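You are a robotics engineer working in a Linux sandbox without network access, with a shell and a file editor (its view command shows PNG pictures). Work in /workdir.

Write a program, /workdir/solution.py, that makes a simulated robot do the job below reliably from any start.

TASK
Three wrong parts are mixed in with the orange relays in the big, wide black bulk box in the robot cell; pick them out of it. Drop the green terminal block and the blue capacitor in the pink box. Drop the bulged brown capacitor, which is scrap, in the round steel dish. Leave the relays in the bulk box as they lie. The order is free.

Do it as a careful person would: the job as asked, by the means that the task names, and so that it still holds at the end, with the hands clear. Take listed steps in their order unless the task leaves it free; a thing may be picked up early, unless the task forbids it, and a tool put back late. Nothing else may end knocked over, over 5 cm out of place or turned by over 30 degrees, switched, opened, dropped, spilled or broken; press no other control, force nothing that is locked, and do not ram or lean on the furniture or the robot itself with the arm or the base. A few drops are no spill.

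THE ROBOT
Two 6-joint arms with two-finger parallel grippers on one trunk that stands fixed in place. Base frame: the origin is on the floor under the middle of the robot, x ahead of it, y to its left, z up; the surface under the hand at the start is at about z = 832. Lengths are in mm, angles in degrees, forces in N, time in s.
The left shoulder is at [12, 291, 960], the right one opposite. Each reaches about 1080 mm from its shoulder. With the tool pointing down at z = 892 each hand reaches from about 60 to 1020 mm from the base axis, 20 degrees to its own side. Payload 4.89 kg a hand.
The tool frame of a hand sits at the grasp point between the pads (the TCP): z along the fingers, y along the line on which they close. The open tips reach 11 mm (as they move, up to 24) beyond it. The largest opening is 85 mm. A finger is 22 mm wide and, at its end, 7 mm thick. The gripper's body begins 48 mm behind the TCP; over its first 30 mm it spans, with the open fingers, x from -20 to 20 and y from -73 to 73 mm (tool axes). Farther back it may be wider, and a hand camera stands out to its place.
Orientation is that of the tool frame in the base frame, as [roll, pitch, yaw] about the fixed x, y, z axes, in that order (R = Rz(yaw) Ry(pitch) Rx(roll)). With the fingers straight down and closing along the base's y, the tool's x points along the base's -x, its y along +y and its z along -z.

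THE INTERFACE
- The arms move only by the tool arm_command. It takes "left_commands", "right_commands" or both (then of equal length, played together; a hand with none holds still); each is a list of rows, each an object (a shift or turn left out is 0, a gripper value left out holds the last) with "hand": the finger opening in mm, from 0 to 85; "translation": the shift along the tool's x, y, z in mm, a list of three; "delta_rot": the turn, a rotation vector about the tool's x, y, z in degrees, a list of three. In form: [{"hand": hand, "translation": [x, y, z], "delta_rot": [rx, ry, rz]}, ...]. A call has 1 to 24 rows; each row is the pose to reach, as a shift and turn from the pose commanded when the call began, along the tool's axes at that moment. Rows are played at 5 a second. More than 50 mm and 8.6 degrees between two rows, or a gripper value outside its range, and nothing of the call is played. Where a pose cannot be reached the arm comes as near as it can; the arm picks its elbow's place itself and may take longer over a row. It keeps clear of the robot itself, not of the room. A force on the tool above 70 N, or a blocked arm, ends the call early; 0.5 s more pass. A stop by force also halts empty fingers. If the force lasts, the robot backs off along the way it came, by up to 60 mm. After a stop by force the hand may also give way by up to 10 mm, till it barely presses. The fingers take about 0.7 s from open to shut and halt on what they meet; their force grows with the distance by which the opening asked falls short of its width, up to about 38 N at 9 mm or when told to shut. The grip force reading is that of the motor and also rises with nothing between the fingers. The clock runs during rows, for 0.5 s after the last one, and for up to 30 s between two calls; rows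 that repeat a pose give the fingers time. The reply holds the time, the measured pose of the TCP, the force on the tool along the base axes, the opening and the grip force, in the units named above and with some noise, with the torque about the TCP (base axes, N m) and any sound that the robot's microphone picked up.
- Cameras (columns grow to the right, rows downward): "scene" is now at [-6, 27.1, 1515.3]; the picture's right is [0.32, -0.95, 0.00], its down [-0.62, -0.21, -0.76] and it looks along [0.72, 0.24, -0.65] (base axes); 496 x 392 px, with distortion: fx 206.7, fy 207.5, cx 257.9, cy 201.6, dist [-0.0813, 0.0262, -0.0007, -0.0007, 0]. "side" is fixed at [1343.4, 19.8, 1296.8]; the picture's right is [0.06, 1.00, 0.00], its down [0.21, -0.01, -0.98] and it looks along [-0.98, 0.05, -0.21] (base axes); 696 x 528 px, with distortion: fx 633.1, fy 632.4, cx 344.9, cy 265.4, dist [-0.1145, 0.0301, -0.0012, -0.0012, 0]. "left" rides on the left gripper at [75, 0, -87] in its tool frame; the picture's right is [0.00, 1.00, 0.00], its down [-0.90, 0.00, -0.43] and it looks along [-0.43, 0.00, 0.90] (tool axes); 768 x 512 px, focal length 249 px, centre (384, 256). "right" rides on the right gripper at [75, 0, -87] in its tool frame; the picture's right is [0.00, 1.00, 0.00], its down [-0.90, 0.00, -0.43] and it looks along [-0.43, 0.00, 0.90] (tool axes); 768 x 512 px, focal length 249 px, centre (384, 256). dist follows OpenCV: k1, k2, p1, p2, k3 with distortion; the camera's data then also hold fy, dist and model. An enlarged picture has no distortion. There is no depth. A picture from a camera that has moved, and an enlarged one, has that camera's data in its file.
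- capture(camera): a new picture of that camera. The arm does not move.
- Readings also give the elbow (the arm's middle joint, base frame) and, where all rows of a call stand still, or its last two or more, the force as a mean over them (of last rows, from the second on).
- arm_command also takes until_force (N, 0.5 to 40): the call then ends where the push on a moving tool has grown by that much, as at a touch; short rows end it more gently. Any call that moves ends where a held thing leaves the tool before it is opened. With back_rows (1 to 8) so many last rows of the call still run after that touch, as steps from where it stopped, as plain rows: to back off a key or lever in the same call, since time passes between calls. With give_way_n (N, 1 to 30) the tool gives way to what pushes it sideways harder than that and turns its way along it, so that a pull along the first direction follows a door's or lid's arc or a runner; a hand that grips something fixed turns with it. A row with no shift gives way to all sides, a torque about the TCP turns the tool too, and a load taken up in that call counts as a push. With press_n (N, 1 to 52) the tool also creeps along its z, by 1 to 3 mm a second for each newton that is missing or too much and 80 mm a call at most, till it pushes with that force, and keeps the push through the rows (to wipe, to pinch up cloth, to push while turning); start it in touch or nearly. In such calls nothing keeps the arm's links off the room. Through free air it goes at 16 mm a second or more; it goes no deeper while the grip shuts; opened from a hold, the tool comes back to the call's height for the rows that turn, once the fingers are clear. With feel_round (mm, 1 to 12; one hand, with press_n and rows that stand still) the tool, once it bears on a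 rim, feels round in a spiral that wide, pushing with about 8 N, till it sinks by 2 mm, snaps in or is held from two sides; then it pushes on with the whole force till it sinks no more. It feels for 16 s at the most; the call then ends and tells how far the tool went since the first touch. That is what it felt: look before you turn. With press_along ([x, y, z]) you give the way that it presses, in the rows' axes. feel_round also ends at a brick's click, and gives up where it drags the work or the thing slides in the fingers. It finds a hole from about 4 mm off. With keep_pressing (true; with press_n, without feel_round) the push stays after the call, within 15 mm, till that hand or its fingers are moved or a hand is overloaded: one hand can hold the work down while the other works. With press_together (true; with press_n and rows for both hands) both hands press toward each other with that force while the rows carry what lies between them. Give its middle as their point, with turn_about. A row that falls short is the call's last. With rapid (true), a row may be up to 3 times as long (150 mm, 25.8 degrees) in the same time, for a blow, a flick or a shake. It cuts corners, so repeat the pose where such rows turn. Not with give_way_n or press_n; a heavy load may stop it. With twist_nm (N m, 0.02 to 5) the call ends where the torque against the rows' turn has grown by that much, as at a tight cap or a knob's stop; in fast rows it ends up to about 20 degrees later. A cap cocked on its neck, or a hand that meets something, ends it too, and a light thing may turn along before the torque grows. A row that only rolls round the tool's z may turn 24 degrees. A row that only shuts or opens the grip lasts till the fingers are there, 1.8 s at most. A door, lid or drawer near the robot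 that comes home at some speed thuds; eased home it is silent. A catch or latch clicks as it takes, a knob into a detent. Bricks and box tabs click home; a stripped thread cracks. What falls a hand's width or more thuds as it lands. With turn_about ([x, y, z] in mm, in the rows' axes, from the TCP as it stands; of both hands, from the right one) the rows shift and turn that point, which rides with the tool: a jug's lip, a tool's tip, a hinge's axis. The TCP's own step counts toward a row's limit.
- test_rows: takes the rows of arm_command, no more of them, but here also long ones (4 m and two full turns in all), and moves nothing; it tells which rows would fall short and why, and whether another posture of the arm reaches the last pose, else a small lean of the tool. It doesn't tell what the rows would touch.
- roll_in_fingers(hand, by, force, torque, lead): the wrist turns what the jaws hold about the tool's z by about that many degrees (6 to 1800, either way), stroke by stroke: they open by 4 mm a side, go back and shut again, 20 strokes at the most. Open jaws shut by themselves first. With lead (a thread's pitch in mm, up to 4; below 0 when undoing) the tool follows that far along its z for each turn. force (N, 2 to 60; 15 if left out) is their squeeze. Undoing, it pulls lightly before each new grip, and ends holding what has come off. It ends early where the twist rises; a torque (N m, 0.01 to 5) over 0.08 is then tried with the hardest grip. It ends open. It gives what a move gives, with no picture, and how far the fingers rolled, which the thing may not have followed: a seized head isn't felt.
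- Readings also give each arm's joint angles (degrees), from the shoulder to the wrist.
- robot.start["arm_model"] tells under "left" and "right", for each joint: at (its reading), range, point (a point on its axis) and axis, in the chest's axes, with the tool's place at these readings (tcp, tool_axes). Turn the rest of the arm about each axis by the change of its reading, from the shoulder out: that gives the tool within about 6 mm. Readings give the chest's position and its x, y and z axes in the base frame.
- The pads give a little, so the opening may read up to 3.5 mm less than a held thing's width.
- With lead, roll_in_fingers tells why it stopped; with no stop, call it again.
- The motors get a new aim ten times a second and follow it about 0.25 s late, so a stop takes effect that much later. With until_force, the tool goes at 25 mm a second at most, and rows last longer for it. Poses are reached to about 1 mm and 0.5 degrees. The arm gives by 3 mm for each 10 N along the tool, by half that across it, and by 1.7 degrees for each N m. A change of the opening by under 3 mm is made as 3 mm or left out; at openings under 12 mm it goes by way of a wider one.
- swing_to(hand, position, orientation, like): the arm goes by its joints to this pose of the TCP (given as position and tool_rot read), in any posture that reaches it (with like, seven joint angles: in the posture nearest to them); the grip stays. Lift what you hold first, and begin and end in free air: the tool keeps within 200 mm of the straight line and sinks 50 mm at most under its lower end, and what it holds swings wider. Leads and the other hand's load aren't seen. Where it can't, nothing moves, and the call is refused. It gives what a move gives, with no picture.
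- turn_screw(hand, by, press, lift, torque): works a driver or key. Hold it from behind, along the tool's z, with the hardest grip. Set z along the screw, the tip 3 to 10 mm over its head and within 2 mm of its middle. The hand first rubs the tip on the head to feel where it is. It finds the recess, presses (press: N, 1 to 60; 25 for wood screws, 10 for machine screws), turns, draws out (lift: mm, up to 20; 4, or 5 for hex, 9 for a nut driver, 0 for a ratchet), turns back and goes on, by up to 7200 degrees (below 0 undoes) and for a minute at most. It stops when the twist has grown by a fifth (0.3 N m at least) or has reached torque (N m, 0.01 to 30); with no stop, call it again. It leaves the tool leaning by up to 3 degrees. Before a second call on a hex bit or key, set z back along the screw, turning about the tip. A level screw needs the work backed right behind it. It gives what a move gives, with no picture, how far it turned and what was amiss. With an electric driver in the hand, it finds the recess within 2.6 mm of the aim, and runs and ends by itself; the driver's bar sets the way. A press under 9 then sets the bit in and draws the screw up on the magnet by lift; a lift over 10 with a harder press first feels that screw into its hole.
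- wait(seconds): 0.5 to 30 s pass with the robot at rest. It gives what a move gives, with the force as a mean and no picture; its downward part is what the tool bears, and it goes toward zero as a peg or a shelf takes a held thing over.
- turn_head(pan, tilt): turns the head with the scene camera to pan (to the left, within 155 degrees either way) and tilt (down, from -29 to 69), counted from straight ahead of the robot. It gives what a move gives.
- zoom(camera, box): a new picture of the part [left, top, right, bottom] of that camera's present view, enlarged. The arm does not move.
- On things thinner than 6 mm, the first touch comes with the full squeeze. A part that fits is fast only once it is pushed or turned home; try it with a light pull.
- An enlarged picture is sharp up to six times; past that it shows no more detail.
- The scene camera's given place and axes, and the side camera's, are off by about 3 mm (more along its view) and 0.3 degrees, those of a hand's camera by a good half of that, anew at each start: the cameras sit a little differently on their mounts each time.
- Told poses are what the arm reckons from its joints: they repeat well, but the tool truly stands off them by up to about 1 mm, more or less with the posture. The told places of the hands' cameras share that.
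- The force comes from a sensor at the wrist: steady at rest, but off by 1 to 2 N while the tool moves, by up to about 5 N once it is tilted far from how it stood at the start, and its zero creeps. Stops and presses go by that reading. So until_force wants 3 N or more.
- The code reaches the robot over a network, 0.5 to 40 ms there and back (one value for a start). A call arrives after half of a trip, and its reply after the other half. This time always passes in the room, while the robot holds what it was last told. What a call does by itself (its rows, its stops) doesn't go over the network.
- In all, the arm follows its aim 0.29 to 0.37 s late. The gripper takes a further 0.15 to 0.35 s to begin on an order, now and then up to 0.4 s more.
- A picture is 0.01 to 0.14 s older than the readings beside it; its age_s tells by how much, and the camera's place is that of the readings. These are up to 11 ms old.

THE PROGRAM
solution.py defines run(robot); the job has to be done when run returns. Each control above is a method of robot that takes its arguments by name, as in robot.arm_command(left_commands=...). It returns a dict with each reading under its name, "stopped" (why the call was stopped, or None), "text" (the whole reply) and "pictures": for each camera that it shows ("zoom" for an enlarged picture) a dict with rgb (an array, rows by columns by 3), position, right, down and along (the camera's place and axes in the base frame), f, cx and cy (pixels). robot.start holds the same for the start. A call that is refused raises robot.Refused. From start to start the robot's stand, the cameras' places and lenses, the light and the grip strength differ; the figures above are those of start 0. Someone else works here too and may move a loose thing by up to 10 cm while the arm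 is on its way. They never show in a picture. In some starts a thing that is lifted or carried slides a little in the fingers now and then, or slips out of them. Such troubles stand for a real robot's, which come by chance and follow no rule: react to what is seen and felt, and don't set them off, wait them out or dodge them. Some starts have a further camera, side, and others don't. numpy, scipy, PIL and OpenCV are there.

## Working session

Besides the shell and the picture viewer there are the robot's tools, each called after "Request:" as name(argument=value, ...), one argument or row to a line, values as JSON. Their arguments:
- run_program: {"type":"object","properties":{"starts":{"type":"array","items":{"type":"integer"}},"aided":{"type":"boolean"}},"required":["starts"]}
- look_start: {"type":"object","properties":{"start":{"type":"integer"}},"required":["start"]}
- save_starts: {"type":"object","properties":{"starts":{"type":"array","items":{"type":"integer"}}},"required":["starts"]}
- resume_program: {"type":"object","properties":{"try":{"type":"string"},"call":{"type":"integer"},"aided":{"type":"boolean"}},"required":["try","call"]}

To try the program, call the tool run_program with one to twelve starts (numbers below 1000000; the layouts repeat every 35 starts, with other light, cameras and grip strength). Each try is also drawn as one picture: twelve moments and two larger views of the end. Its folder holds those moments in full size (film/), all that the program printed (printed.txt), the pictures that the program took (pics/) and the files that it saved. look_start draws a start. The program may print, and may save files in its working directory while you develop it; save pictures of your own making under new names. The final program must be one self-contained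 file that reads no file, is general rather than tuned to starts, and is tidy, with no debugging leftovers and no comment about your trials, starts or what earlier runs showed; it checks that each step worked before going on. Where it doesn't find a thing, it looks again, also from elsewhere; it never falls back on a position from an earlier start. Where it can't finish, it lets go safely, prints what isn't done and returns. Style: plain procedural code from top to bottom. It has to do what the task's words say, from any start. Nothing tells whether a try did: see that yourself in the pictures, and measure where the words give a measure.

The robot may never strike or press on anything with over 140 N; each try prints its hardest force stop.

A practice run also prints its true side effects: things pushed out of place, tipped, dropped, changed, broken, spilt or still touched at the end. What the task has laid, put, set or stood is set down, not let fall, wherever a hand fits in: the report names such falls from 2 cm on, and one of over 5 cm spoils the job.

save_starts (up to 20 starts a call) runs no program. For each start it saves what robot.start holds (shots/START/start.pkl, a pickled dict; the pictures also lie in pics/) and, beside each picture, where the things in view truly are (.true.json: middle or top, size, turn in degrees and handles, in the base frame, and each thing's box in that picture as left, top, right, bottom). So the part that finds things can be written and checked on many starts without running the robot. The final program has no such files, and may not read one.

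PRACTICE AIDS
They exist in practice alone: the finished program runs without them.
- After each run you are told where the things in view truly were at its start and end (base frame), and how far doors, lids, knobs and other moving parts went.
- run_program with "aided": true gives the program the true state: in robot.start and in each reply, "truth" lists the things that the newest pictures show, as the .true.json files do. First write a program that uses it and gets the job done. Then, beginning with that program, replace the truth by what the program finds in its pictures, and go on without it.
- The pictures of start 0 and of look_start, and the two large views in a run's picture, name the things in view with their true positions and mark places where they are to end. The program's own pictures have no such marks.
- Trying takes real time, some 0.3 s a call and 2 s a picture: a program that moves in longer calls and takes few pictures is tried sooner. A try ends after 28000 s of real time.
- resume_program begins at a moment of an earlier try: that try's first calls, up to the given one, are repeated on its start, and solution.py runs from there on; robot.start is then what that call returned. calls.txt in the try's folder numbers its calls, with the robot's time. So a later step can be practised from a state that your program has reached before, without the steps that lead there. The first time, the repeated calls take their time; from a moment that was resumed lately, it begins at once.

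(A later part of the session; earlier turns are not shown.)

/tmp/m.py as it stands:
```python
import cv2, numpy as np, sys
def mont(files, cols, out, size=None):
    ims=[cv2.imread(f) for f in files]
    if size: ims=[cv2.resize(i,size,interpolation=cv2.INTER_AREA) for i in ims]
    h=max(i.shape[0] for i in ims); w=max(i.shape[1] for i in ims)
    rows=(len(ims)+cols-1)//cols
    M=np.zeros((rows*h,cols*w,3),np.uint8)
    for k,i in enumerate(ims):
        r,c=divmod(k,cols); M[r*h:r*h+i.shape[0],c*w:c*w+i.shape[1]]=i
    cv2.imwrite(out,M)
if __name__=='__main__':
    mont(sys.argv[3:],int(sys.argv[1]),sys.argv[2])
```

View /tmp/v/a.png

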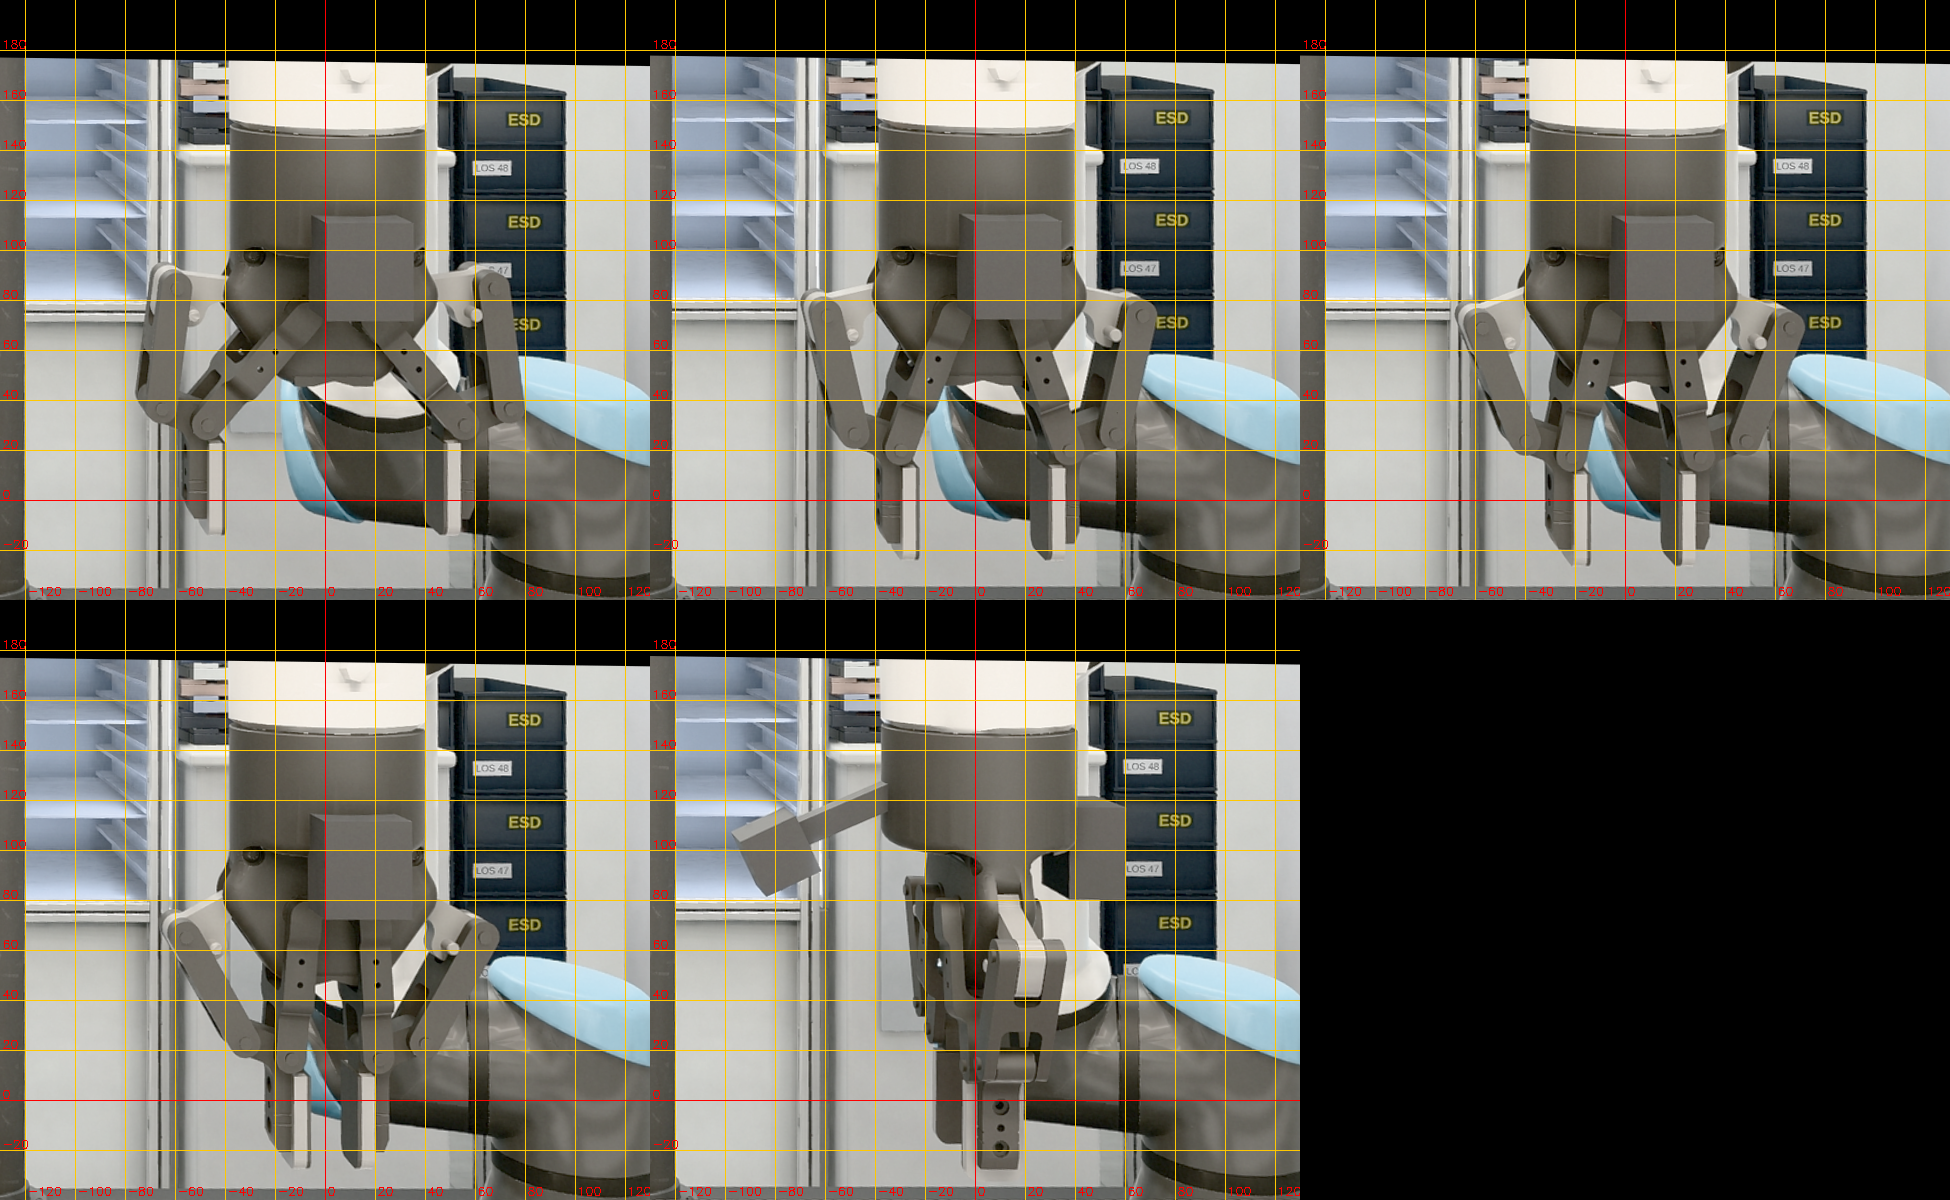

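```bash
cd /workdir/runs/004_start2/pics; python3 /tmp/m.py 2 /tmp/v/a.png 011_left.png 018_left.png 020_left.png 024_left.png 026_left.png 014_left.png
```

```text
(no output)
```

View /tmp/v/a.png

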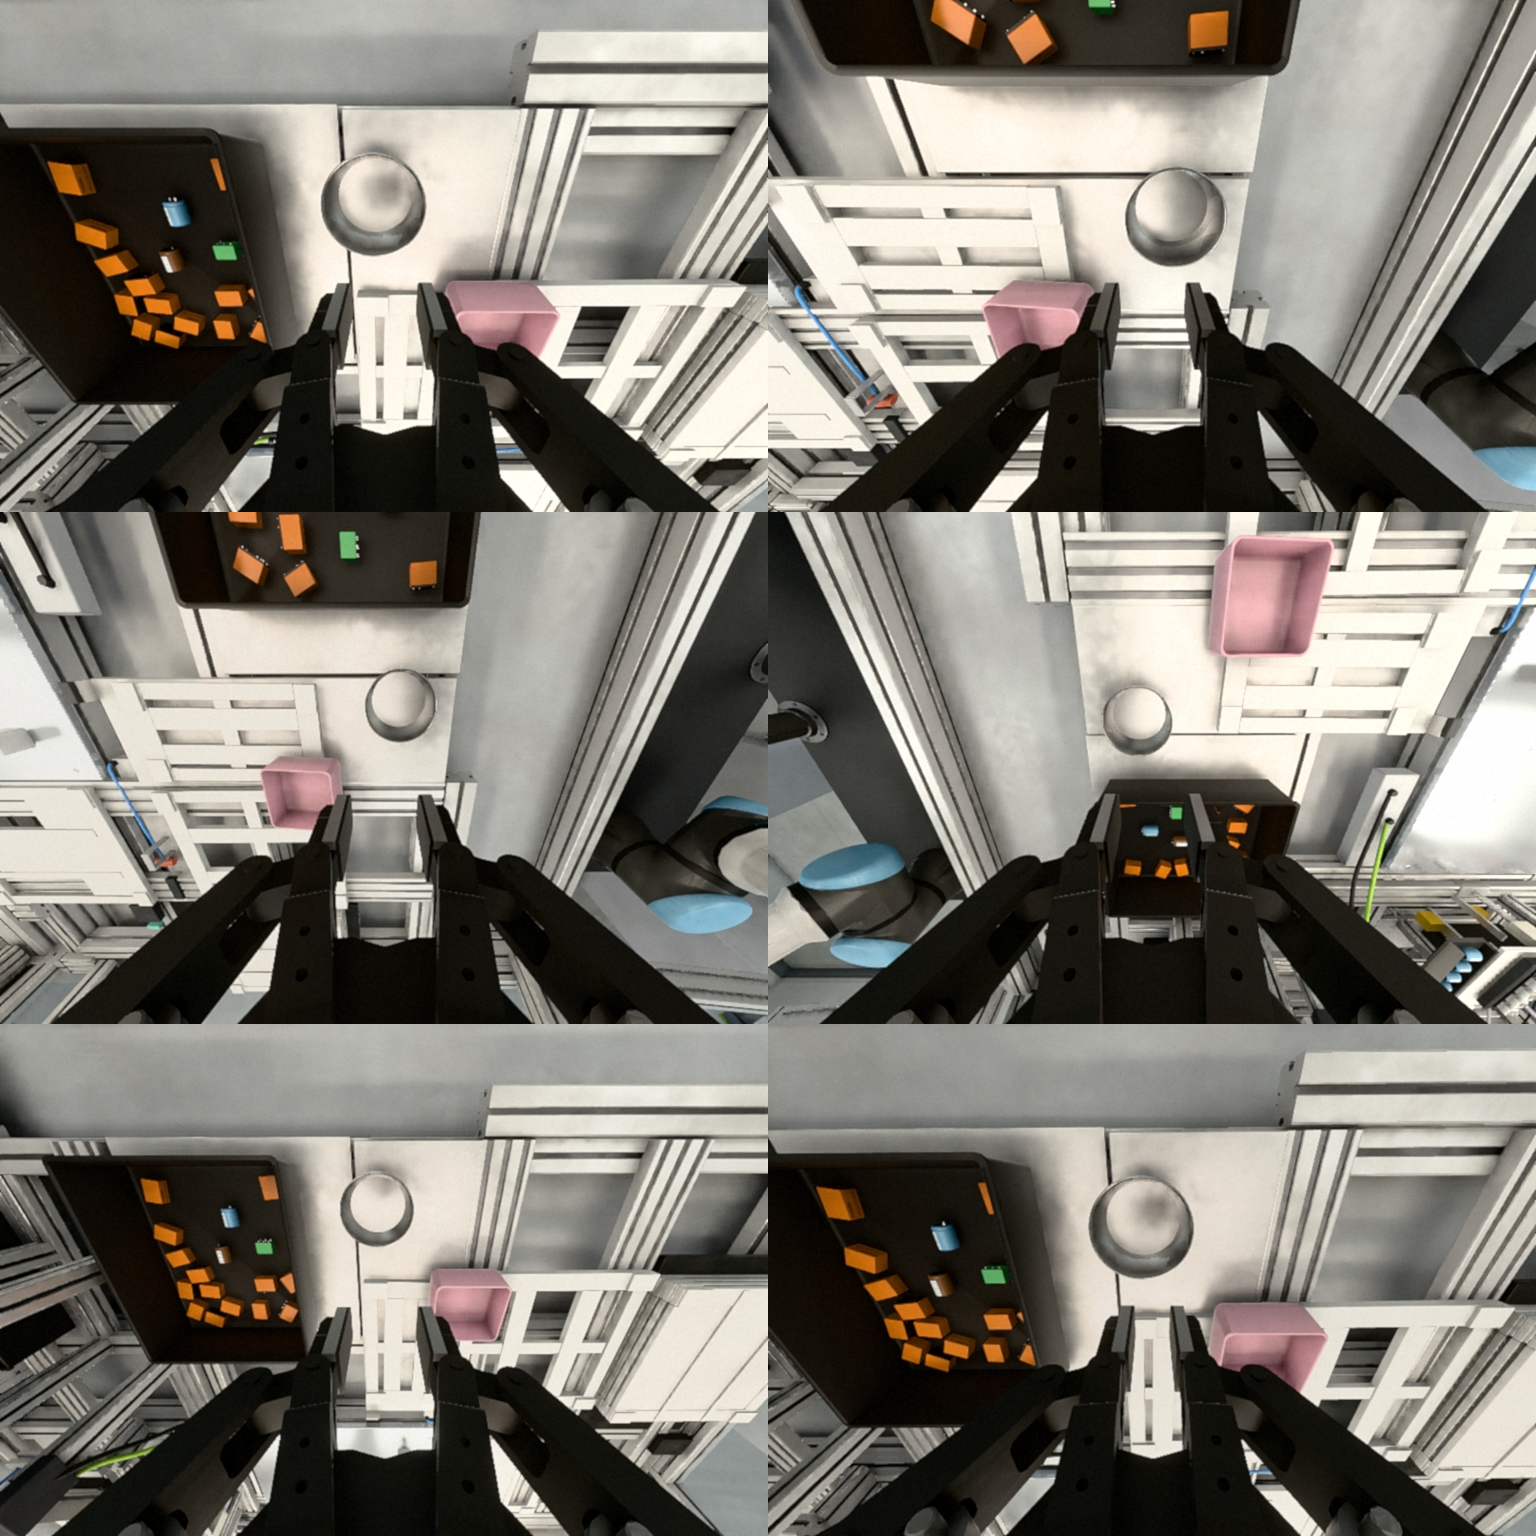

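```bash
cd /workdir; cat > /tmp/g.py <<'E'
import pickle, numpy as np, cv2
L=pickle.load(open('runs/004_start2/explore.pkl','rb'))
for i,x in enumerate(L[:14]):
    t=x.get('truth'); print(i,list(x.get('pictures',{})), type(t), len(t) if t is not None else None)
print(L[5]['truth'][:2] if isinstance(L[5]['truth'],list) else L[5]['truth'])
for x in L:
    for t in (x.get('truth') or []):
        if 'tray' in t['name']: print(t)
def ortho(c,z,x0,x1,y0,y1,s):
    xx,yy=np.meshgrid(np.arange(x0,x1,1/s),np.arange(y0,y1,1/s),indexing='ij')
    P=np.stack([xx,yy,np.full_like(xx,z)],-1)-c['position']
    u=c['cx']+c['f']*(P@c['right'])/(P@c['along']); v=c['cy']+c['f']*(P@c['down'])/(P@c['along'])
    im=(255*(c['rgb'][...,::-1]/255.)**0.6).astype(np.uint8)
    o=cv2.remap(im,u.astype('f'),v.astype('f'),cv2.INTER_LINEAR)
    for g in range(x0,x1,20):
        cv2.line(o,(0,int((g-x0)*s)),(12,int((g-x0)*s)),(0,0,255)); cv2.putText(o,str(g),(14,int((g-x0)*s)+4),0,.4,(0,0,255))
    for g in range(y0,y1,20):
        cv2.line(o,(int((g-y0)*s),0),(int((g-y0)*s),12),(0,0,255)); cv2.putText(o,str(g),(int((g-y0)*s)-12,24),0,.35,(0,0,255))
    return o
L3=pickle.load(open('runs/003_start2/explore.pkl','rb'))
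c=[x['pictures']['right'] for x in L3 if 'right' in x.get('pictures',{})][0]
a=ortho(c,940,540,880,-340,0,2.5); b=ortho(c,1021,540,880,-340,0,2.5)
cv2.imwrite('/tmp/v/a.png',np.hstack([a,b]))
E
python3 /tmp/g.py
```

```text
0 [] <class 'list'> 6
1 [] <class 'list'> 16
2 [] <class 'list'> 16
3 ['zoom'] <class 'list'> 16
4 [] <class 'list'> 16
5 ['zoom'] <class 'list'> 16
6 ['left'] <class 'list'> 16
7 [] <class 'list'> 16
8 ['zoom'] <class 'list'> 16
9 ['left'] <class 'list'> 16
10 [] <class 'list'> 16
11 ['zoom'] <class 'list'> 16
12 ['left'] <class 'list'> 16
13 [] <class 'list'> 16
[{'name': 'green terminal block', 'centre': [680.0, -120.0, 946.0], 'size': [23.0, 13.0, 20.0], 'yaw': 90.0, 'tilt': 90, 'foot_top_z': [940.0, 953.0]}, {'name': 'pink antistatic box', 'centre': [758.0, 178.0, 988.0], 'size': [100.0, 100.0, 50.0], 'yaw': 90.0, 'tilt': 6, 'foot_top_z': [957.0, 1019.0]}]
{'name': 'narrow white tray', 'centre': [870.0, 100.0, 953.0], 'size': [150.0, 270.0, 18.0], 'yaw': 90.0, 'tilt': 0, 'foot_top_z': [944.0, 962.0]}
{'name': 'narrow white tray', 'centre': [870.0, 100.0, 953.0], 'size': [150.0, 270.0, 18.0], 'yaw': 90.0, 'tilt': 0, 'foot_top_z': [944.0, 962.0]}
{'name': 'narrow white tray', 'centre': [870.0, 100.0, 953.0], 'size': [150.0, 270.0, 18.0], 'yaw': 90.0, 'tilt': 0, 'foot_top_z': [944.0, 962.0]}
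{'name': 'narrow white tray', 'centre': [870.0, 100.0, 953.0], 'size': [150.0, 270.0, 18.0], 'yaw': 90.0, 'tilt': 0, 'foot_top_z': [944.0, 962.0]}
{'name': 'narrow white tray', 'centre': [870.0, 100.0, 953.0], 'size': [150.0, 270.0, 18.0], 'yaw': 90.0, 'tilt': 0, 'foot_top_z': [944.0, 962.0]}
{'name': 'narrow white tray', 'centre': [870.0, 100.0, 953.0], 'size': [150.0, 270.0, 18.0], 'yaw': 90.0, 'tilt': 0, 'foot_top_z': [944.0, 962.0]}
{'name': 'narrow white tray', 'centre': [870.0, 100.0, 953.0], 'size': [150.0, 270.0, 18.0], 'yaw': 90.0, 'tilt': 0, 'foot_top_z': [944.0, 962.0]}
{'name': 'narrow white tray', 'centre': [870.0, 100.0, 953.0], 'size': [150.0, 270.0, 18.0], 'yaw': 90.0, 'tilt': 0, 'foot_top_z': [944.0, 962.0]}
{'name': 'narrow white tray', 'centre': [870.0, 100.0, 953.0], 'size': [150.0, 270.0, 18.0], 'yaw': 90.0, 'tilt': 0, 'foot_top_z': [944.0, 962.0]}
{'name': 'narrow white tray', 'centre': [870.0, 100.0, 953.0], 'size': [150.0, 270.0, 18.0], 'yaw': 90.0, 'tilt': 0, 'foot_top_z': [944.0, 962.0]}
{'name': 'narrow white tray', 'centre': [870.0, 100.0, 953.0], 'size': [150.0, 270.0, 18.0], 'yaw': 90.0, 'tilt': 0, 'foot_top_z': [944.0, 962.0]}
{'name': 'narrow white tray', 'centre': [870.0, 100.0, 953.0], 'size': [150.0, 270.0, 18.0], 'yaw': 90.0, 'tilt': 0, 'foot_top_z': [944.0, 962.0]}
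{'name': 'narrow white tray', 'centre': [870.0, 100.0, 953.0], 'size': [150.0, 270.0, 18.0], 'yaw': 90.0, 'tilt': 0, 'foot_top_z': [944.0, 962.0]}
{'name': 'narrow white tray', 'centre': [870.0, 100.0, 953.0], 'size': [150.0, 270.0, 18.0], 'yaw': 90.0, 'tilt': 0, 'foot_top_z': [944.0, 962.0]}
{'name': 'narrow white tray', 'centre': [870.0, 100.0, 953.0], 'size': [150.0, 270.0, 18.0], 'yaw': 90.0, 'tilt': 0, 'foot_top_z': [944.0, 962.0]}
{'name': 'narrow white tray', 'centre': [870.0, 100.0, 953.0], 'size': [150.0, 270.0, 18.0], 'yaw': 90.0, 'tilt': 0, 'foot_top_z': [944.0, 962.0]}
{'name': 'narrow white tray', 'centre': [870.0, 100.0, 953.0], 'size': [150.0, 270.0, 18.0], 'yaw': 90.0, 'tilt': 0, 'foot_top_z': [944.0, 962.0]}
{'name': 'narrow white tray', 'centre': [870.0, 100.0, 953.0], 'size': [150.0, 270.0, 18.0], 'yaw': 90.0, 'tilt': 0, 'foot_top_z': [944.0, 962.0]}
{'name': 'narrow white tray', 'centre': [870.0, 100.0, 953.0], 'size': [150.0, 270.0, 18.0], 'yaw': 90.0, 'tilt': 0, 'foot_top_z': [944.0, 962.0]}
{'name': 'narrow white tray', 'centre': [870.0, 100.0, 953.0], 'size': [150.0, 270.0, 18.0], 'yaw': 90.0, 'tilt': 0, 'foot_top_z': [944.0, 962.0]}
{'name': 'narrow white tray', 'centre': [870.0, 100.0, 953.0], 'size': [150.0, 270.0, 18.0], 'yaw': 90.0, 'tilt': 0, 'foot_top_z': [944.0, 962.0]}
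{'name': 'narrow white tray', 'centre': [870.0, 100.0, 953.0], 'size': [150.0, 270.0, 18.0], 'yaw': 90.0, 'tilt': 0, 'foot_top_z': [944.0, 962.0]}
{'name': 'narrow white tray', 'centre': [870.0, 100.0, 953.0], 'size': [150.0, 270.0, 18.0], 'yaw': 90.0, 'tilt': 0, 'foot_top_z': [944.0, 962.0]}
{'name': 'narrow white tray', 'centre': [870.0, 100.0, 953.0], 'size': [150.0, 270.0, 18.0], 'yaw': 90.0, 'tilt': 0, 'foot_top_z': [944.0, 962.0]}
{'name': 'narrow white tray', 'centre': [870.0, 100.0, 953.0], 'size': [150.0, 270.0, 18.0], 'yaw': 90.0, 'tilt': 0, 'foot_top_z': [944.0, 962.0]}
{'name': 'narrow white tray', 'centre': [870.0, 100.0, 953.0], 'size': [150.0, 270.0, 18.0], 'yaw': 90.0, 'tilt': 0, 'foot_top_z': [944.0, 962.0]}
{'name': 'narrow white tray', 'centre': [870.0, 100.0, 953.0], 'size': [150.0, 270.0, 18.0], 'yaw': 90.0, 'tilt': 0, 'foot_top_z': [944.0, 962.0]}
{'name': 'narrow white tray', 'centre': [870.0, 100.0, 953.0], 'size': [150.0, 270.0, 18.0], 'yaw': 90.0, 'tilt': 0, 'foot_top_z': [944.0, 962.0]}
{'name': 'narrow white tray', 'centre': [870.0, 100.0, 953.0], 'size': [150.0, 270.0, 18.0], 'yaw': 90.0, 'tilt': 0, 'foot_top_z': [944.0, 962.0]}
{'name': 'narrow white tray', 'centre': [870.0, 100.0, 953.0], 'size': [150.0, 270.0, 18.0], 'yaw': 90.0, 'tilt': 0, 'foot_top_z': [944.0, 962.0]}
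{'name': 'narrow white tray', 'centre': [870.0, 100.0, 953.0], 'size': [150.0, 270.0, 18.0], 'yaw': 90.0, 'tilt': 0, 'foot_top_z': [944.0, 962.0]}
{'name': 'narrow white tray', 'centre': [870.0, 100.0, 953.0], 'size': [150.0, 270.0, 18.0], 'yaw': 90.0, 'tilt': 0, 'foot_top_z': [944.0, 962.0]}
{'name': 'narrow white tray', 'centre': [870.0, 100.0, 953.0], 'size': [150.0, 270.0, 18.0], 'yaw': 90.0, 'tilt': 0, 'foot_top_z': [944.0, 962.0]}
{'name': 'narrow white tray', 'centre': [870.0, 100.0, 953.0], 'size': [150.0, 270.0, 18.0], 'yaw': 90.0, 'tilt': 0, 'foot_top_z': [944.0, 962.0]}
{'name': 'narrow white tray', 'centre': [870.0, 100.0, 953.0], 'size': [150.0, 270.0, 18.0], 'yaw': 90.0, 'tilt': 0, 'foot_top_z': [944.0, 962.0]}
{'name': 'narrow white tray', 'centre': [870.0, 100.0, 953.0], 'size': [150.0, 270.0, 18.0], 'yaw': 90.0, 'tilt': 0, 'foot_top_z': [944.0, 962.0]}
{'name': 'narrow white tray', 'centre': [870.0, 100.0, 953.0], 'size': [150.0, 270.0, 18.0], 'yaw': 90.0, 'tilt': 0, 'foot_top_z': [944.0, 962.0]}
```

View /tmp/v/a.png

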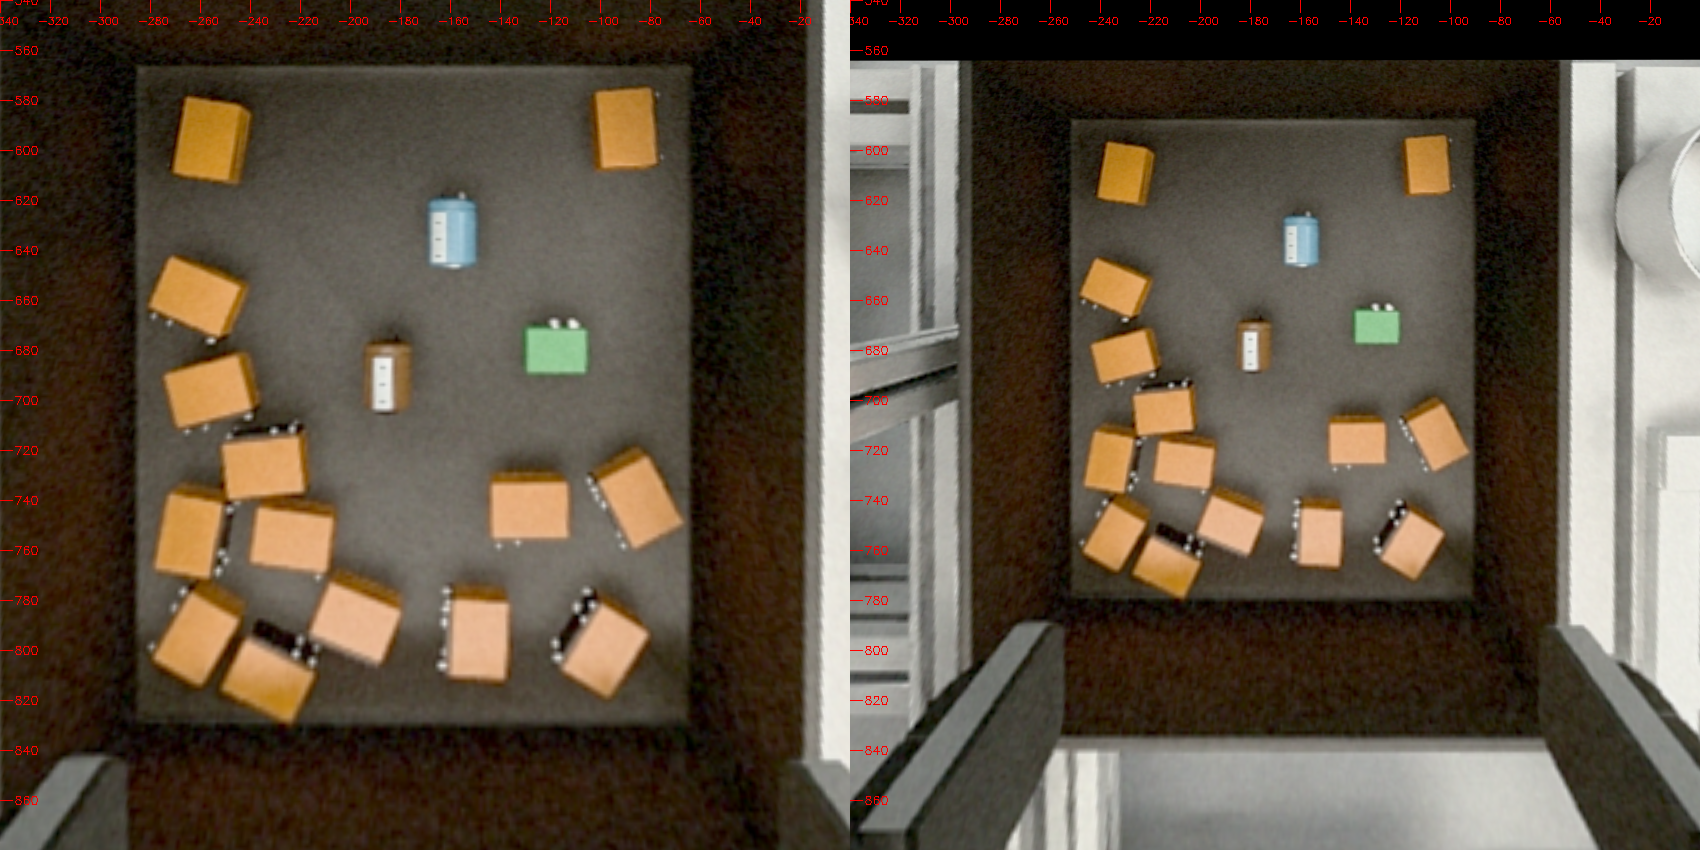

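```bash
mkdir -p /workdir/dev; cd /workdir; cat > dev/aided.py <<'E'
import numpy as np, pickle
from scipy.spatial.transform import Rotation as Rot
D=np.diag([-1.,1,-1]); UP=np.array([0,0,1.])
S={}
def pose(h='left'):
    r=S['r']; return np.array(r[h+'_position'],float), Rot.from_euler('xyz',r[h+'_tool_rot'],degrees=True).as_matrix()
def note(r,tag):
    for t in r.get('truth') or []:
        n=t['name']
        if 'relay' in n: continue
        o=S['T'].get(n)
        if o is not None and (np.linalg.norm(np.array(o['centre'])-t['centre'])>2.5 or abs(o['yaw']-t['yaw'])>5) and n!=S.get('held'):
            print('   MOVED',n,o['centre'],'->',t['centre'],t['yaw'],t['tilt'],'during',tag,'tcp',pose()[0])
        S['T'][n]=t
def go(p,R,hand=None,h='left',step=30,tag='',**kw):
    p0,R0=pose(h)
    d=R0.T@(np.array(p)-p0); w=Rot.from_matrix(R0.T@R).as_rotvec(degrees=True)
    n=int(min(24,max(1,np.ceil(np.linalg.norm(d)/step),np.ceil(np.linalg.norm(w)/7))))
    rows=[{'translation':list(d*(i+1)/n),'delta_rot':list(w*(i+1)/n)} for i in range(n)]
    if hand is not None:
        for x in rows: x['hand']=hand
    r=S['r']=S['robot'].arm_command(**{h+'_commands':rows},**kw)
    extra=[l for l in r['text'].split('\n') if not l.startswith(('time_s','left_','right_','chest','head','left joints','right joints','stops so'))]
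    if extra: print('   ',tag,r['time_s'],extra,r['left_position'],r['left_gripper_width'])
    note(r,tag)
    return r
def snap(tag,zoom=None):
    r=S['robot'].capture(camera='left'); note(r,tag)
    S['L'].append(dict(tag=tag,pic=r['pictures']['left'],truth=r['truth'],pose=pose(),w=S['r']['left_gripper_width']))
def stretch(p,R):
    W=p-242*R[:,2]-np.array([60,420,960.])
    ang=np.arctan2(W[1],W[0])+np.arcsin(134/np.hypot(W[0],W[1]))
    a=np.array([np.cos(ang),np.sin(ang),0]); n=np.array([-a[1],a[0],0])
    e=np.cross(R[:,2],n); e/=np.linalg.norm(e)
    q=W-100*e
    return np.hypot(q@a,q[2])
def frame(yaw,pitch=0,roll=0):
    return Rot.from_euler('z',yaw,degrees=True).as_matrix()@Rot.from_euler('y',-pitch,degrees=True).as_matrix()@Rot.from_euler('x',-roll,degrees=True).as_matrix()@D
def run(robot):
    S.update(robot=robot,r=robot.start,T={},L=[]); note(robot.start,'start')
    p,R=pose('right'); go([p[0],p[1],1340],D,h='right',tag='park'); go([310,-260,1340],D,h='right',tag='park')
    snap('start')
    go([620,0,1230],D,tag='over'); snap('over')
    T=S['T']; box=np.array(T['black bulk box']['centre'])
    for name,dest,off in (('green terminal block','pink antistatic box',18),('blue capacitor','pink antistatic box',-15),('bulged brown capacitor','steel dish',0)):
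        for attempt in range(4):
            t=T[name]; c=np.array(t['centre']); floor=t['foot_top_z'][0]+(2 if 'cap' in name else 0)
            width=18 if 'cap' in name else 23
            yaw=(t['yaw']-90+90)%180-90
            best=None
            for pitch in range(-30,36,3):
                for roll in range(-12,13,3):
                    R=frame(yaw,pitch,roll)
                    low=max(abs(11*R[2,0])+abs((width/2+13)*R[2,1]),0)
                    tip=c+R[:,2]*(c[2]-floor-1.5-low)/-R[2,2]
                    g=tip-23.5*R[:,2]; hi=g-R[:,2]*115
                    if max(stretch(g,R),stretch(hi,R))<803:
                        cost=abs(pitch)+1.7*abs(roll)
                        if best is None or cost<best[0]: best=(cost,pitch,roll,g,hi,R)
            if best is None: print('no reach',name,c); break
            _,pitch,roll,g,hi,R=best
            print(name,'attempt',attempt,c,'yaw',yaw,'lean',pitch,roll)
            if floor<930 or floor>965: print('odd place'); snap('odd'); break
            go(hi,R,hand=width+16,tag='hover'); snap('hover '+name)
            if np.linalg.norm(T[name]['centre']-c)>3: continue
            go(g-R[:,2]*25,R,tag='down',step=20)
            if np.linalg.norm(T[name]['centre']-c)>3: go(hi,R,tag='back'); continue
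            go(g,R,tag='down2',until_force=5); snap('grasp '+name)
            if np.linalg.norm(T[name]['centre']-c)>3: go(hi,R,tag='back'); continue
            S['held']=name
            r=go(pose()[0],R,hand=width-10,tag='close'); w=r['left_gripper_width']; print('   grip',w,r['left_gripper_force'],r['left_force'])
            def rel():
                p,Rn=pose(); return np.round(Rn.T@(np.array(T[name]['centre'])-p),1),T[name]['yaw'],T[name]['tilt'],S['r']['left_gripper_width']
            print('   in hand',rel())
            r=go(hi,R,tag='lift',step=20); print('   in hand',rel())
            def lost():
                if S['r']['left_gripper_width']>width-6 and not S['r']['stopped']: return False
                note(robot.wait(seconds=1.5),'w'); snap('lost '+name); S['held']=None; print('   LOST at',pose()[0],'now',T[name]); 
                p,Rn=pose(); go([p[0],p[1],max(p[2],1075)],Rn,tag='up'); return True
            if lost(): continue
            snap('held '+name)
            ok=False
            for k in range(3):
                d=np.array(T[dest]['centre'])
                r=go([d[0]+off,d[1],1085],D,tag='carry'); print('   in hand',rel())
                if lost(): break
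                snap('above '+dest)
                if np.linalg.norm(T[dest]['centre']-d)<3: ok=True; break
            if not ok: continue
            r=go([d[0]+off,d[1],d[2]+40],D,tag='lower',step=20)
            r=go([d[0]+off,d[1],d[2]+13],D,tag='lower2',until_force=4); print('   in hand',rel())
            go(pose()[0],D,hand=width+10,tag='open')
            go([d[0]+off,d[1],1100],D,tag='up'); snap('after '+name); S['held']=None
            print('   placed',T[name]['centre'],T[dest]['centre'])
            break
    go([620,0,1230],D,hand=85,tag='over'); snap('end')
    pickle.dump(S['L'],open('shots.pkl','wb'))
E
cp dev/aided.py solution.py
```

```text
(no output)
```

Request:
run_program(
  starts=[0,1,2],
  aided=true,
)

```text
start 0: the program ran to its end; ended at 65 s after 52 calls; force stops 0; side effects: none; picture: runs/005_start0/film.png
truly, at the start (base frame, mm): green terminal block middle [680.0, -70.0, 946.0], turned 90.0 degrees; pink antistatic box middle [758.0, 228.0, 988.0], turned 90.0 degrees; blue capacitor middle [634.0, -110.0, 949.0], turned 90.0 degrees; bulged brown capacitor middle [689.0, -135.0, 949.0], turned 90.0 degrees; steel dish middle [620.0, 100.0, 969.0], turned 90.0 degrees; orange relay middle [600.0, -204.0, 947.0], turned 171.0 degrees; orange relay middle [661.0, -208.0, 947.0], turned -113.0 degrees; orange relay middle [596.0, -42.0, 947.0], turned 4.0 degrees; orange relay middle [698.0, -202.0, 947.0], turned -75.0 degrees; black bulk box middle [700.0, -125.0, 978.0], turned 90.0 degrees; orange relay middle [724.0, -182.0, 947.0], turned 96.0 degrees; orange relay middle [751.0, -208.0, 947.0], turned -11.0 degrees
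truly, at the end (base frame, mm): green terminal block middle [777.0, 227.0, 971.0], turned 90.0 degrees; pink antistatic box middle [758.0, 228.0, 988.0], turned 90.0 degrees; blue capacitor middle [746.0, 227.0, 977.0], turned 89.0 degrees; bulged brown capacitor middle [620.0, 99.0, 957.0], turned 91.0 degrees; steel dish middle [620.0, 100.0, 969.0], turned 90.0 degrees; orange relay middle [596.0, -42.0, 947.0], turned 4.0 degrees; black bulk box middle [700.0, -125.0, 978.0], turned 90.0 degrees; orange relay middle [739.0, -39.0, 947.0], turned -152.0 degrees; orange relay middle [743.0, -80.0, 947.0], turned -89.0 degrees; orange relay middle [794.0, -52.0, 947.0], turned 148.0 degrees; orange relay middle [790.0, -101.0, 947.0], turned 177.0 degrees; orange relay middle [600.0, -204.0, 947.0], turned 171.0 degrees; orange relay middle [724.0, -182.0, 947.0], turned 96.0 degrees; orange relay middle [661.0, -208.0, 947.0], turned -113.0 degrees; orange relay middle [698.0, -202.0, 947.0], turned -75.0 degrees; orange relay middle [754.0, -171.0, 947.0], turned -98.0 degrees
green terminal block attempt 0 [680. -70. 946.] yaw 0.0 lean 0 0
   grip 22.8 34.6 [0.1, -0.1, -0.2]
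   in hand (array([-0.2, -0.6, 18.9]), 90.0, 90, 22.8)
   in hand (array([-0.1, -1.1, 18.7]), 90.0, 90, 22.8)
   in hand (array([ 0.1, -0.4, 18.5]), 90.0, 90, 22.8)
   in hand (array([ 0.1, -0.7, 17.9]), 90.0, 90, 22.8)
   placed [777.0, 227.0, 971.0] [758.0, 228.0, 988.0]
blue capacitor attempt 0 [ 634. -110.  949.] yaw 0.0 lean 0 0
   grip 17.2 31.3 [-0.1, -0.6, 0.2]
   in hand (array([-0.7, -0.7, 16.3]), 90.0, 90, 17.2)
   in hand (array([-0.8, -0.2, 16.9]), 90.0, 90, 17.2)
   in hand (array([-1. , -0.4, 16.9]), 90.0, 90, 17.2)
   in hand (array([-1.7, -0.9, 17.1]), 90.0, 90, 17.2)
   placed [746.0, 227.0, 977.0] [758.0, 228.0, 988.0]
bulged brown capacitor attempt 0 [ 689. -135.  949.] yaw 0.0 lean 3 0
   grip 17.2 30.0 [-0.4, 0.4, -0.3]
   in hand (array([-0.1, -0.8, 17.1]), 90.0, 90, 17.2)
   in hand (array([-0. , -0.6, 17. ]), 89.0, 90, 17.2)
   in hand (array([ 0.1, -0.5, 16.7]), 91.0, 93, 17.2)
   in hand (array([-0.4, -0.7, 16.9]), 91.0, 93, 17.2)
   placed [620.0, 99.0, 957.0] [620.0, 100.0, 969.0]

start 1: the program ran to its end; ended at 98 s after 82 calls; force stops 0; side effects: none; picture: runs/005_start1/film.png
truly, at the start (base frame, mm): green terminal block middle [730.0, -170.0, 946.0], turned 90.0 degrees; pink antistatic box middle [808.0, 128.0, 988.0], turned 90.0 degrees; blue capacitor middle [684.0, -210.0, 949.0], turned 90.0 degrees; bulged brown capacitor middle [739.0, -235.0, 949.0], turned 90.0 degrees; steel dish middle [670.0, 0.0, 969.0], turned 90.0 degrees; orange relay middle [645.0, -143.0, 947.0], turned 4.0 degrees; orange relay middle [650.0, -305.0, 947.0], turned 171.0 degrees
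truly, at the end (base frame, mm): green terminal block middle [825.0, 128.0, 972.0], turned 93.0 degrees; pink antistatic box middle [808.0, 128.0, 988.0], turned 90.0 degrees; blue capacitor middle [792.0, 128.0, 977.0], turned 88.0 degrees; bulged brown capacitor middle [665.0, 5.0, 957.0], turned 89.0 degrees; steel dish middle [670.0, 0.0, 969.0], turned 90.0 degrees; orange relay middle [645.0, -143.0, 947.0], turned 4.0 degrees; orange relay middle [788.0, -140.0, 947.0], turned -152.0 degrees; black bulk box middle [750.0, -225.0, 978.0], turned 90.0 degrees; orange relay middle [792.0, -180.0, 947.0], turned -89.0 degrees; orange relay middle [844.0, -153.0, 947.0], turned 148.0 degrees; orange relay middle [840.0, -201.0, 947.0], turned 177.0 degrees; narrow white tray middle [920.0, 50.0, 953.0], turned 90.0 degrees; orange relay middle [649.0, -305.0, 947.0], turned 171.0 degrees; orange relay middle [773.0, -282.0, 947.0], turned 96.0 degrees; orange relay middle [711.0, -308.0, 947.0], turned -113.0 degrees; orange relay middle [804.0, -271.0, 947.0], turned -98.0 degrees
, 87.0, 101, 17.3)
   in hand (array([ 0.1,  0.3, 19.7]), 87.0, 102, 17.3)
   placed [792.0, 128.0, 977.0] [808.0, 128.0, 988.0]
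bulged brown capacitor attempt 0 [ 739. -235.  949.] yaw 0.0 lean 24 0
    down2 50.2 ["stopped in row 1 (left hand): the force on the tool changed by as much as was asked; the commanded pose now lies on the row's line, as far along as the tool got"] [725.1, -235.6, 980.3] 33.6
   grip 8.0 0.7 [-1.3, 0.1, 2.3]
   in hand (array([-0.7, -0.4, 36.2]), 88.0, 90, 8.0)
   in hand (array([ -1.2,  -1.1, 134. ]), 88.0, 90, 7.0)
   LOST at [ 684.8 -234.2 1071.1] now {'name': 'bulged brown capacitor', 'centre': [740.0, -236.0, 949.0], 'size': [18.0, 18.0, 28.0], 'yaw': 88.0, 'tilt': 90, 'foot_top_z': [938.0, 960.0]}
bulged brown capacitor attempt 1 [ 740. -236.  949.] yaw -2.0 lean 24 0
    down2 61.4 ["stopped in row 1 (left hand): the force on the tool changed by as much as was asked; the commanded pose now lies on the row's line, as far along as the tool got"] [727.2, -235.2, 978.8] 34.6
   grip 12.8 6.4 [-0.4, 0.3, 2.6]
   in hand (array([ 1.3,  0.2, 33.8]), 88.0, 89, 12.8)
    lift 64.4 ['stopped in row 3 (left hand): the held thing left the tool; the commanded pose is now the measured one'] [707.5, -234.6, 1021.9] 9.0
   in hand (array([ 2.1,  0.9, 79. ]), 88.0, 90, 9.0)
   LOST at [ 707.5 -234.6 1021.9] now {'name': 'bulged brown capacitor', 'centre': [738.0, -235.0, 949.0], 'size': [18.0, 18.0, 28.0], 'yaw': 88.0, 'tilt': 90, 'foot_top_z': [938.0, 960.0]}
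bulged brown capacitor attempt 2 [ 738. -235.  949.] yaw -2.0 lean 24 0
    down2 72.4 ["stopped in row 1 (left hand): the force on the tool changed by as much as was asked; the commanded pose now lies on the row's line, as far along as the tool got"] [723.5, -233.9, 979.9] 33.6
   grip 8.3 1.3 [-1.8, -0.2, 2.7]
   in hand (array([-0.3, -0.3, 35.9]), 86.0, 90, 8.3)
   in hand (array([ -1.5,  -0.3, 134.3]), 86.0, 90, 7.0)
   LOST at [ 683.5 -232.8 1071.3] now {'name': 'bulged brown capacitor', 'centre': [739.0, -235.0, 949.0], 'size': [18.0, 18.0, 28.0], 'yaw': 86.0, 'tilt': 90, 'foot_top_z': [938.0, 960.0]}
bulged brown capacitor attempt 3 [ 739. -235.  949.] yaw -4.0 lean 21 0
   grip 17.6 16.7 [-0.4, -0.2, -0.4]
   in hand (array([-1.3, -0.1, 19.9]), 86.0, 90, 17.6)
   in hand (array([-1. ,  0.4, 20. ]), 87.0, 90, 17.3)
   in hand (array([-1.7,  0.4, 20.2]), 95.0, 110, 17.3)
   in hand (array([-1.8, -0.1, 19.8]), 95.0, 110, 17.3)
   placed [665.0, 5.0, 957.0] [670.0, 0.0, 969.0]

start 2: the program ran to its end; ended at 63 s after 52 calls; force stops 0; side effects: none; picture: runs/005_start2/film.png
truly, at the start (base frame, mm): green terminal block middle [680.0, -120.0, 946.0], turned 90.0 degrees; pink antistatic box middle [758.0, 178.0, 988.0], turned 90.0 degrees; blue capacitor middle [634.0, -160.0, 949.0], turned 90.0 degrees; bulged brown capacitor middle [689.0, -185.0, 949.0], turned 90.0 degrees; steel dish middle [620.0, 50.0, 969.0], turned 90.0 degrees; orange relay middle [600.0, -254.0, 947.0], turned 171.0 degrees; orange relay middle [596.0, -92.0, 947.0], turned 4.0 degrees; orange relay middle [661.0, -258.0, 947.0], turned -113.0 degrees; black bulk box middle [700.0, -175.0, 978.0], turned 90.0 degrees; orange relay middle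 [698.0, -252.0, 947.0], turned -75.0 degrees; orange relay middle [724.0, -232.0, 947.0], turned 96.0 degrees; orange relay middle [743.0, -130.0, 947.0], turned -89.0 degrees; orange relay middle [739.0, -89.0, 947.0], turned -152.0 degrees; orange relay middle [754.0, -221.0, 947.0], turned -98.0 degrees; orange relay middle [751.0, -258.0, 947.0], turned -11.0 degrees
truly, at the end (base frame, mm): green terminal block middle [776.0, 177.0, 972.0], turned 92.0 degrees; pink antistatic box middle [758.0, 178.0, 988.0], turned 90.0 degrees; blue capacitor middle [746.0, 179.0, 977.0], turned 88.0 degrees; bulged brown capacitor middle [625.0, 51.0, 957.0], turned 89.0 degrees; steel dish middle [620.0, 50.0, 969.0], turned 90.0 degrees; orange relay middle [596.0, -92.0, 947.0], turned 4.0 degrees; orange relay middle [739.0, -89.0, 947.0], turned -152.0 degrees; black bulk box middle [700.0, -175.0, 978.0], turned 90.0 degrees; orange relay middle [743.0, -130.0, 947.0], turned -89.0 degrees; orange relay middle [794.0, -102.0, 947.0], turned 148.0 degrees; orange relay middle [790.0, -151.0, 947.0], turned 177.0 degrees; orange relay middle [724.0, -232.0, 947.0], turned 96.0 degrees; orange relay middle [600.0, -254.0, 947.0], turned 171.0 degrees; orange relay middle [785.0, -197.0, 947.0], turned -112.0 degrees; orange relay middle [754.0, -221.0, 947.0], turned -98.0 degrees; orange relay middle [661.0, -258.0, 947.0], turned -113.0 degrees
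green terminal block attempt 0 [ 680. -120.  946.] yaw 0.0 lean 0 0
   grip 23.0 37.0 [-0.1, -0.3, 0.3]
   in hand (array([ 0.3, -0.7, 18. ]), 90.0, 90, 23.0)
   in hand (array([ 0.9,  0.1, 18.2]), 90.0, 90, 22.7)
   in hand (array([ 0. , -0.3, 18.7]), 90.0, 90, 22.7)
   in hand (array([-0.2, -0.5, 18.8]), 90.0, 90, 22.7)
   placed [776.0, 177.0, 972.0] [758.0, 178.0, 988.0]
blue capacitor attempt 0 [ 634. -160.  949.] yaw 0.0 lean 0 0
   grip 17.3 36.1 [-0.1, 0.0, 0.3]
   in hand (array([ 0.1, -0. , 16.1]), 90.0, 90, 17.3)
   in hand (array([ 0.1,  0.1, 16.3]), 90.0, 89, 17.3)
   in hand (array([ 0.1, -0.1, 16.7]), 90.0, 89, 17.3)
   in hand (array([ 0. , -0. , 16.1]), 90.0, 89, 17.3)
   placed [746.0, 179.0, 977.0] [758.0, 178.0, 988.0]
bulged brown capacitor attempt 0 [ 689. -185.  949.] yaw 0.0 lean 9 0
   grip 17.6 34.7 [0.2, -0.6, 0.1]
   in hand (array([-1. ,  0. , 16.4]), 91.0, 90, 17.6)
   in hand (array([-0.8,  0.2, 16.2]), 91.0, 91, 17.6)
   in hand (array([-1. ,  0. , 17.1]), 93.0, 100, 17.6)
   in hand (array([-0.9, -0.8, 17.2]), 93.0, 100, 17.3)
   placed [625.0, 51.0, 957.0] [620.0, 50.0, 969.0]
```

```bash
cd /workdir; python3 - <<'E'
s=open('dev/aided.py').read()
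s=s.replace("S={}\n","S={}\nLOG=open('log.txt','w')\ndef print(*a):\n    LOG.write(' '.join(str(x) for x in a)+'\\n'); LOG.flush()\n",1)
s=s.replace("cost=abs(pitch)+1.7*abs(roll)","cost=abs(pitch)+1.7*abs(roll)+(100 if pitch>15 else 0)")
open('dev/aided.py','w').write(s)
E
cp dev/aided.py solution.py
```

```text
(no output)
```

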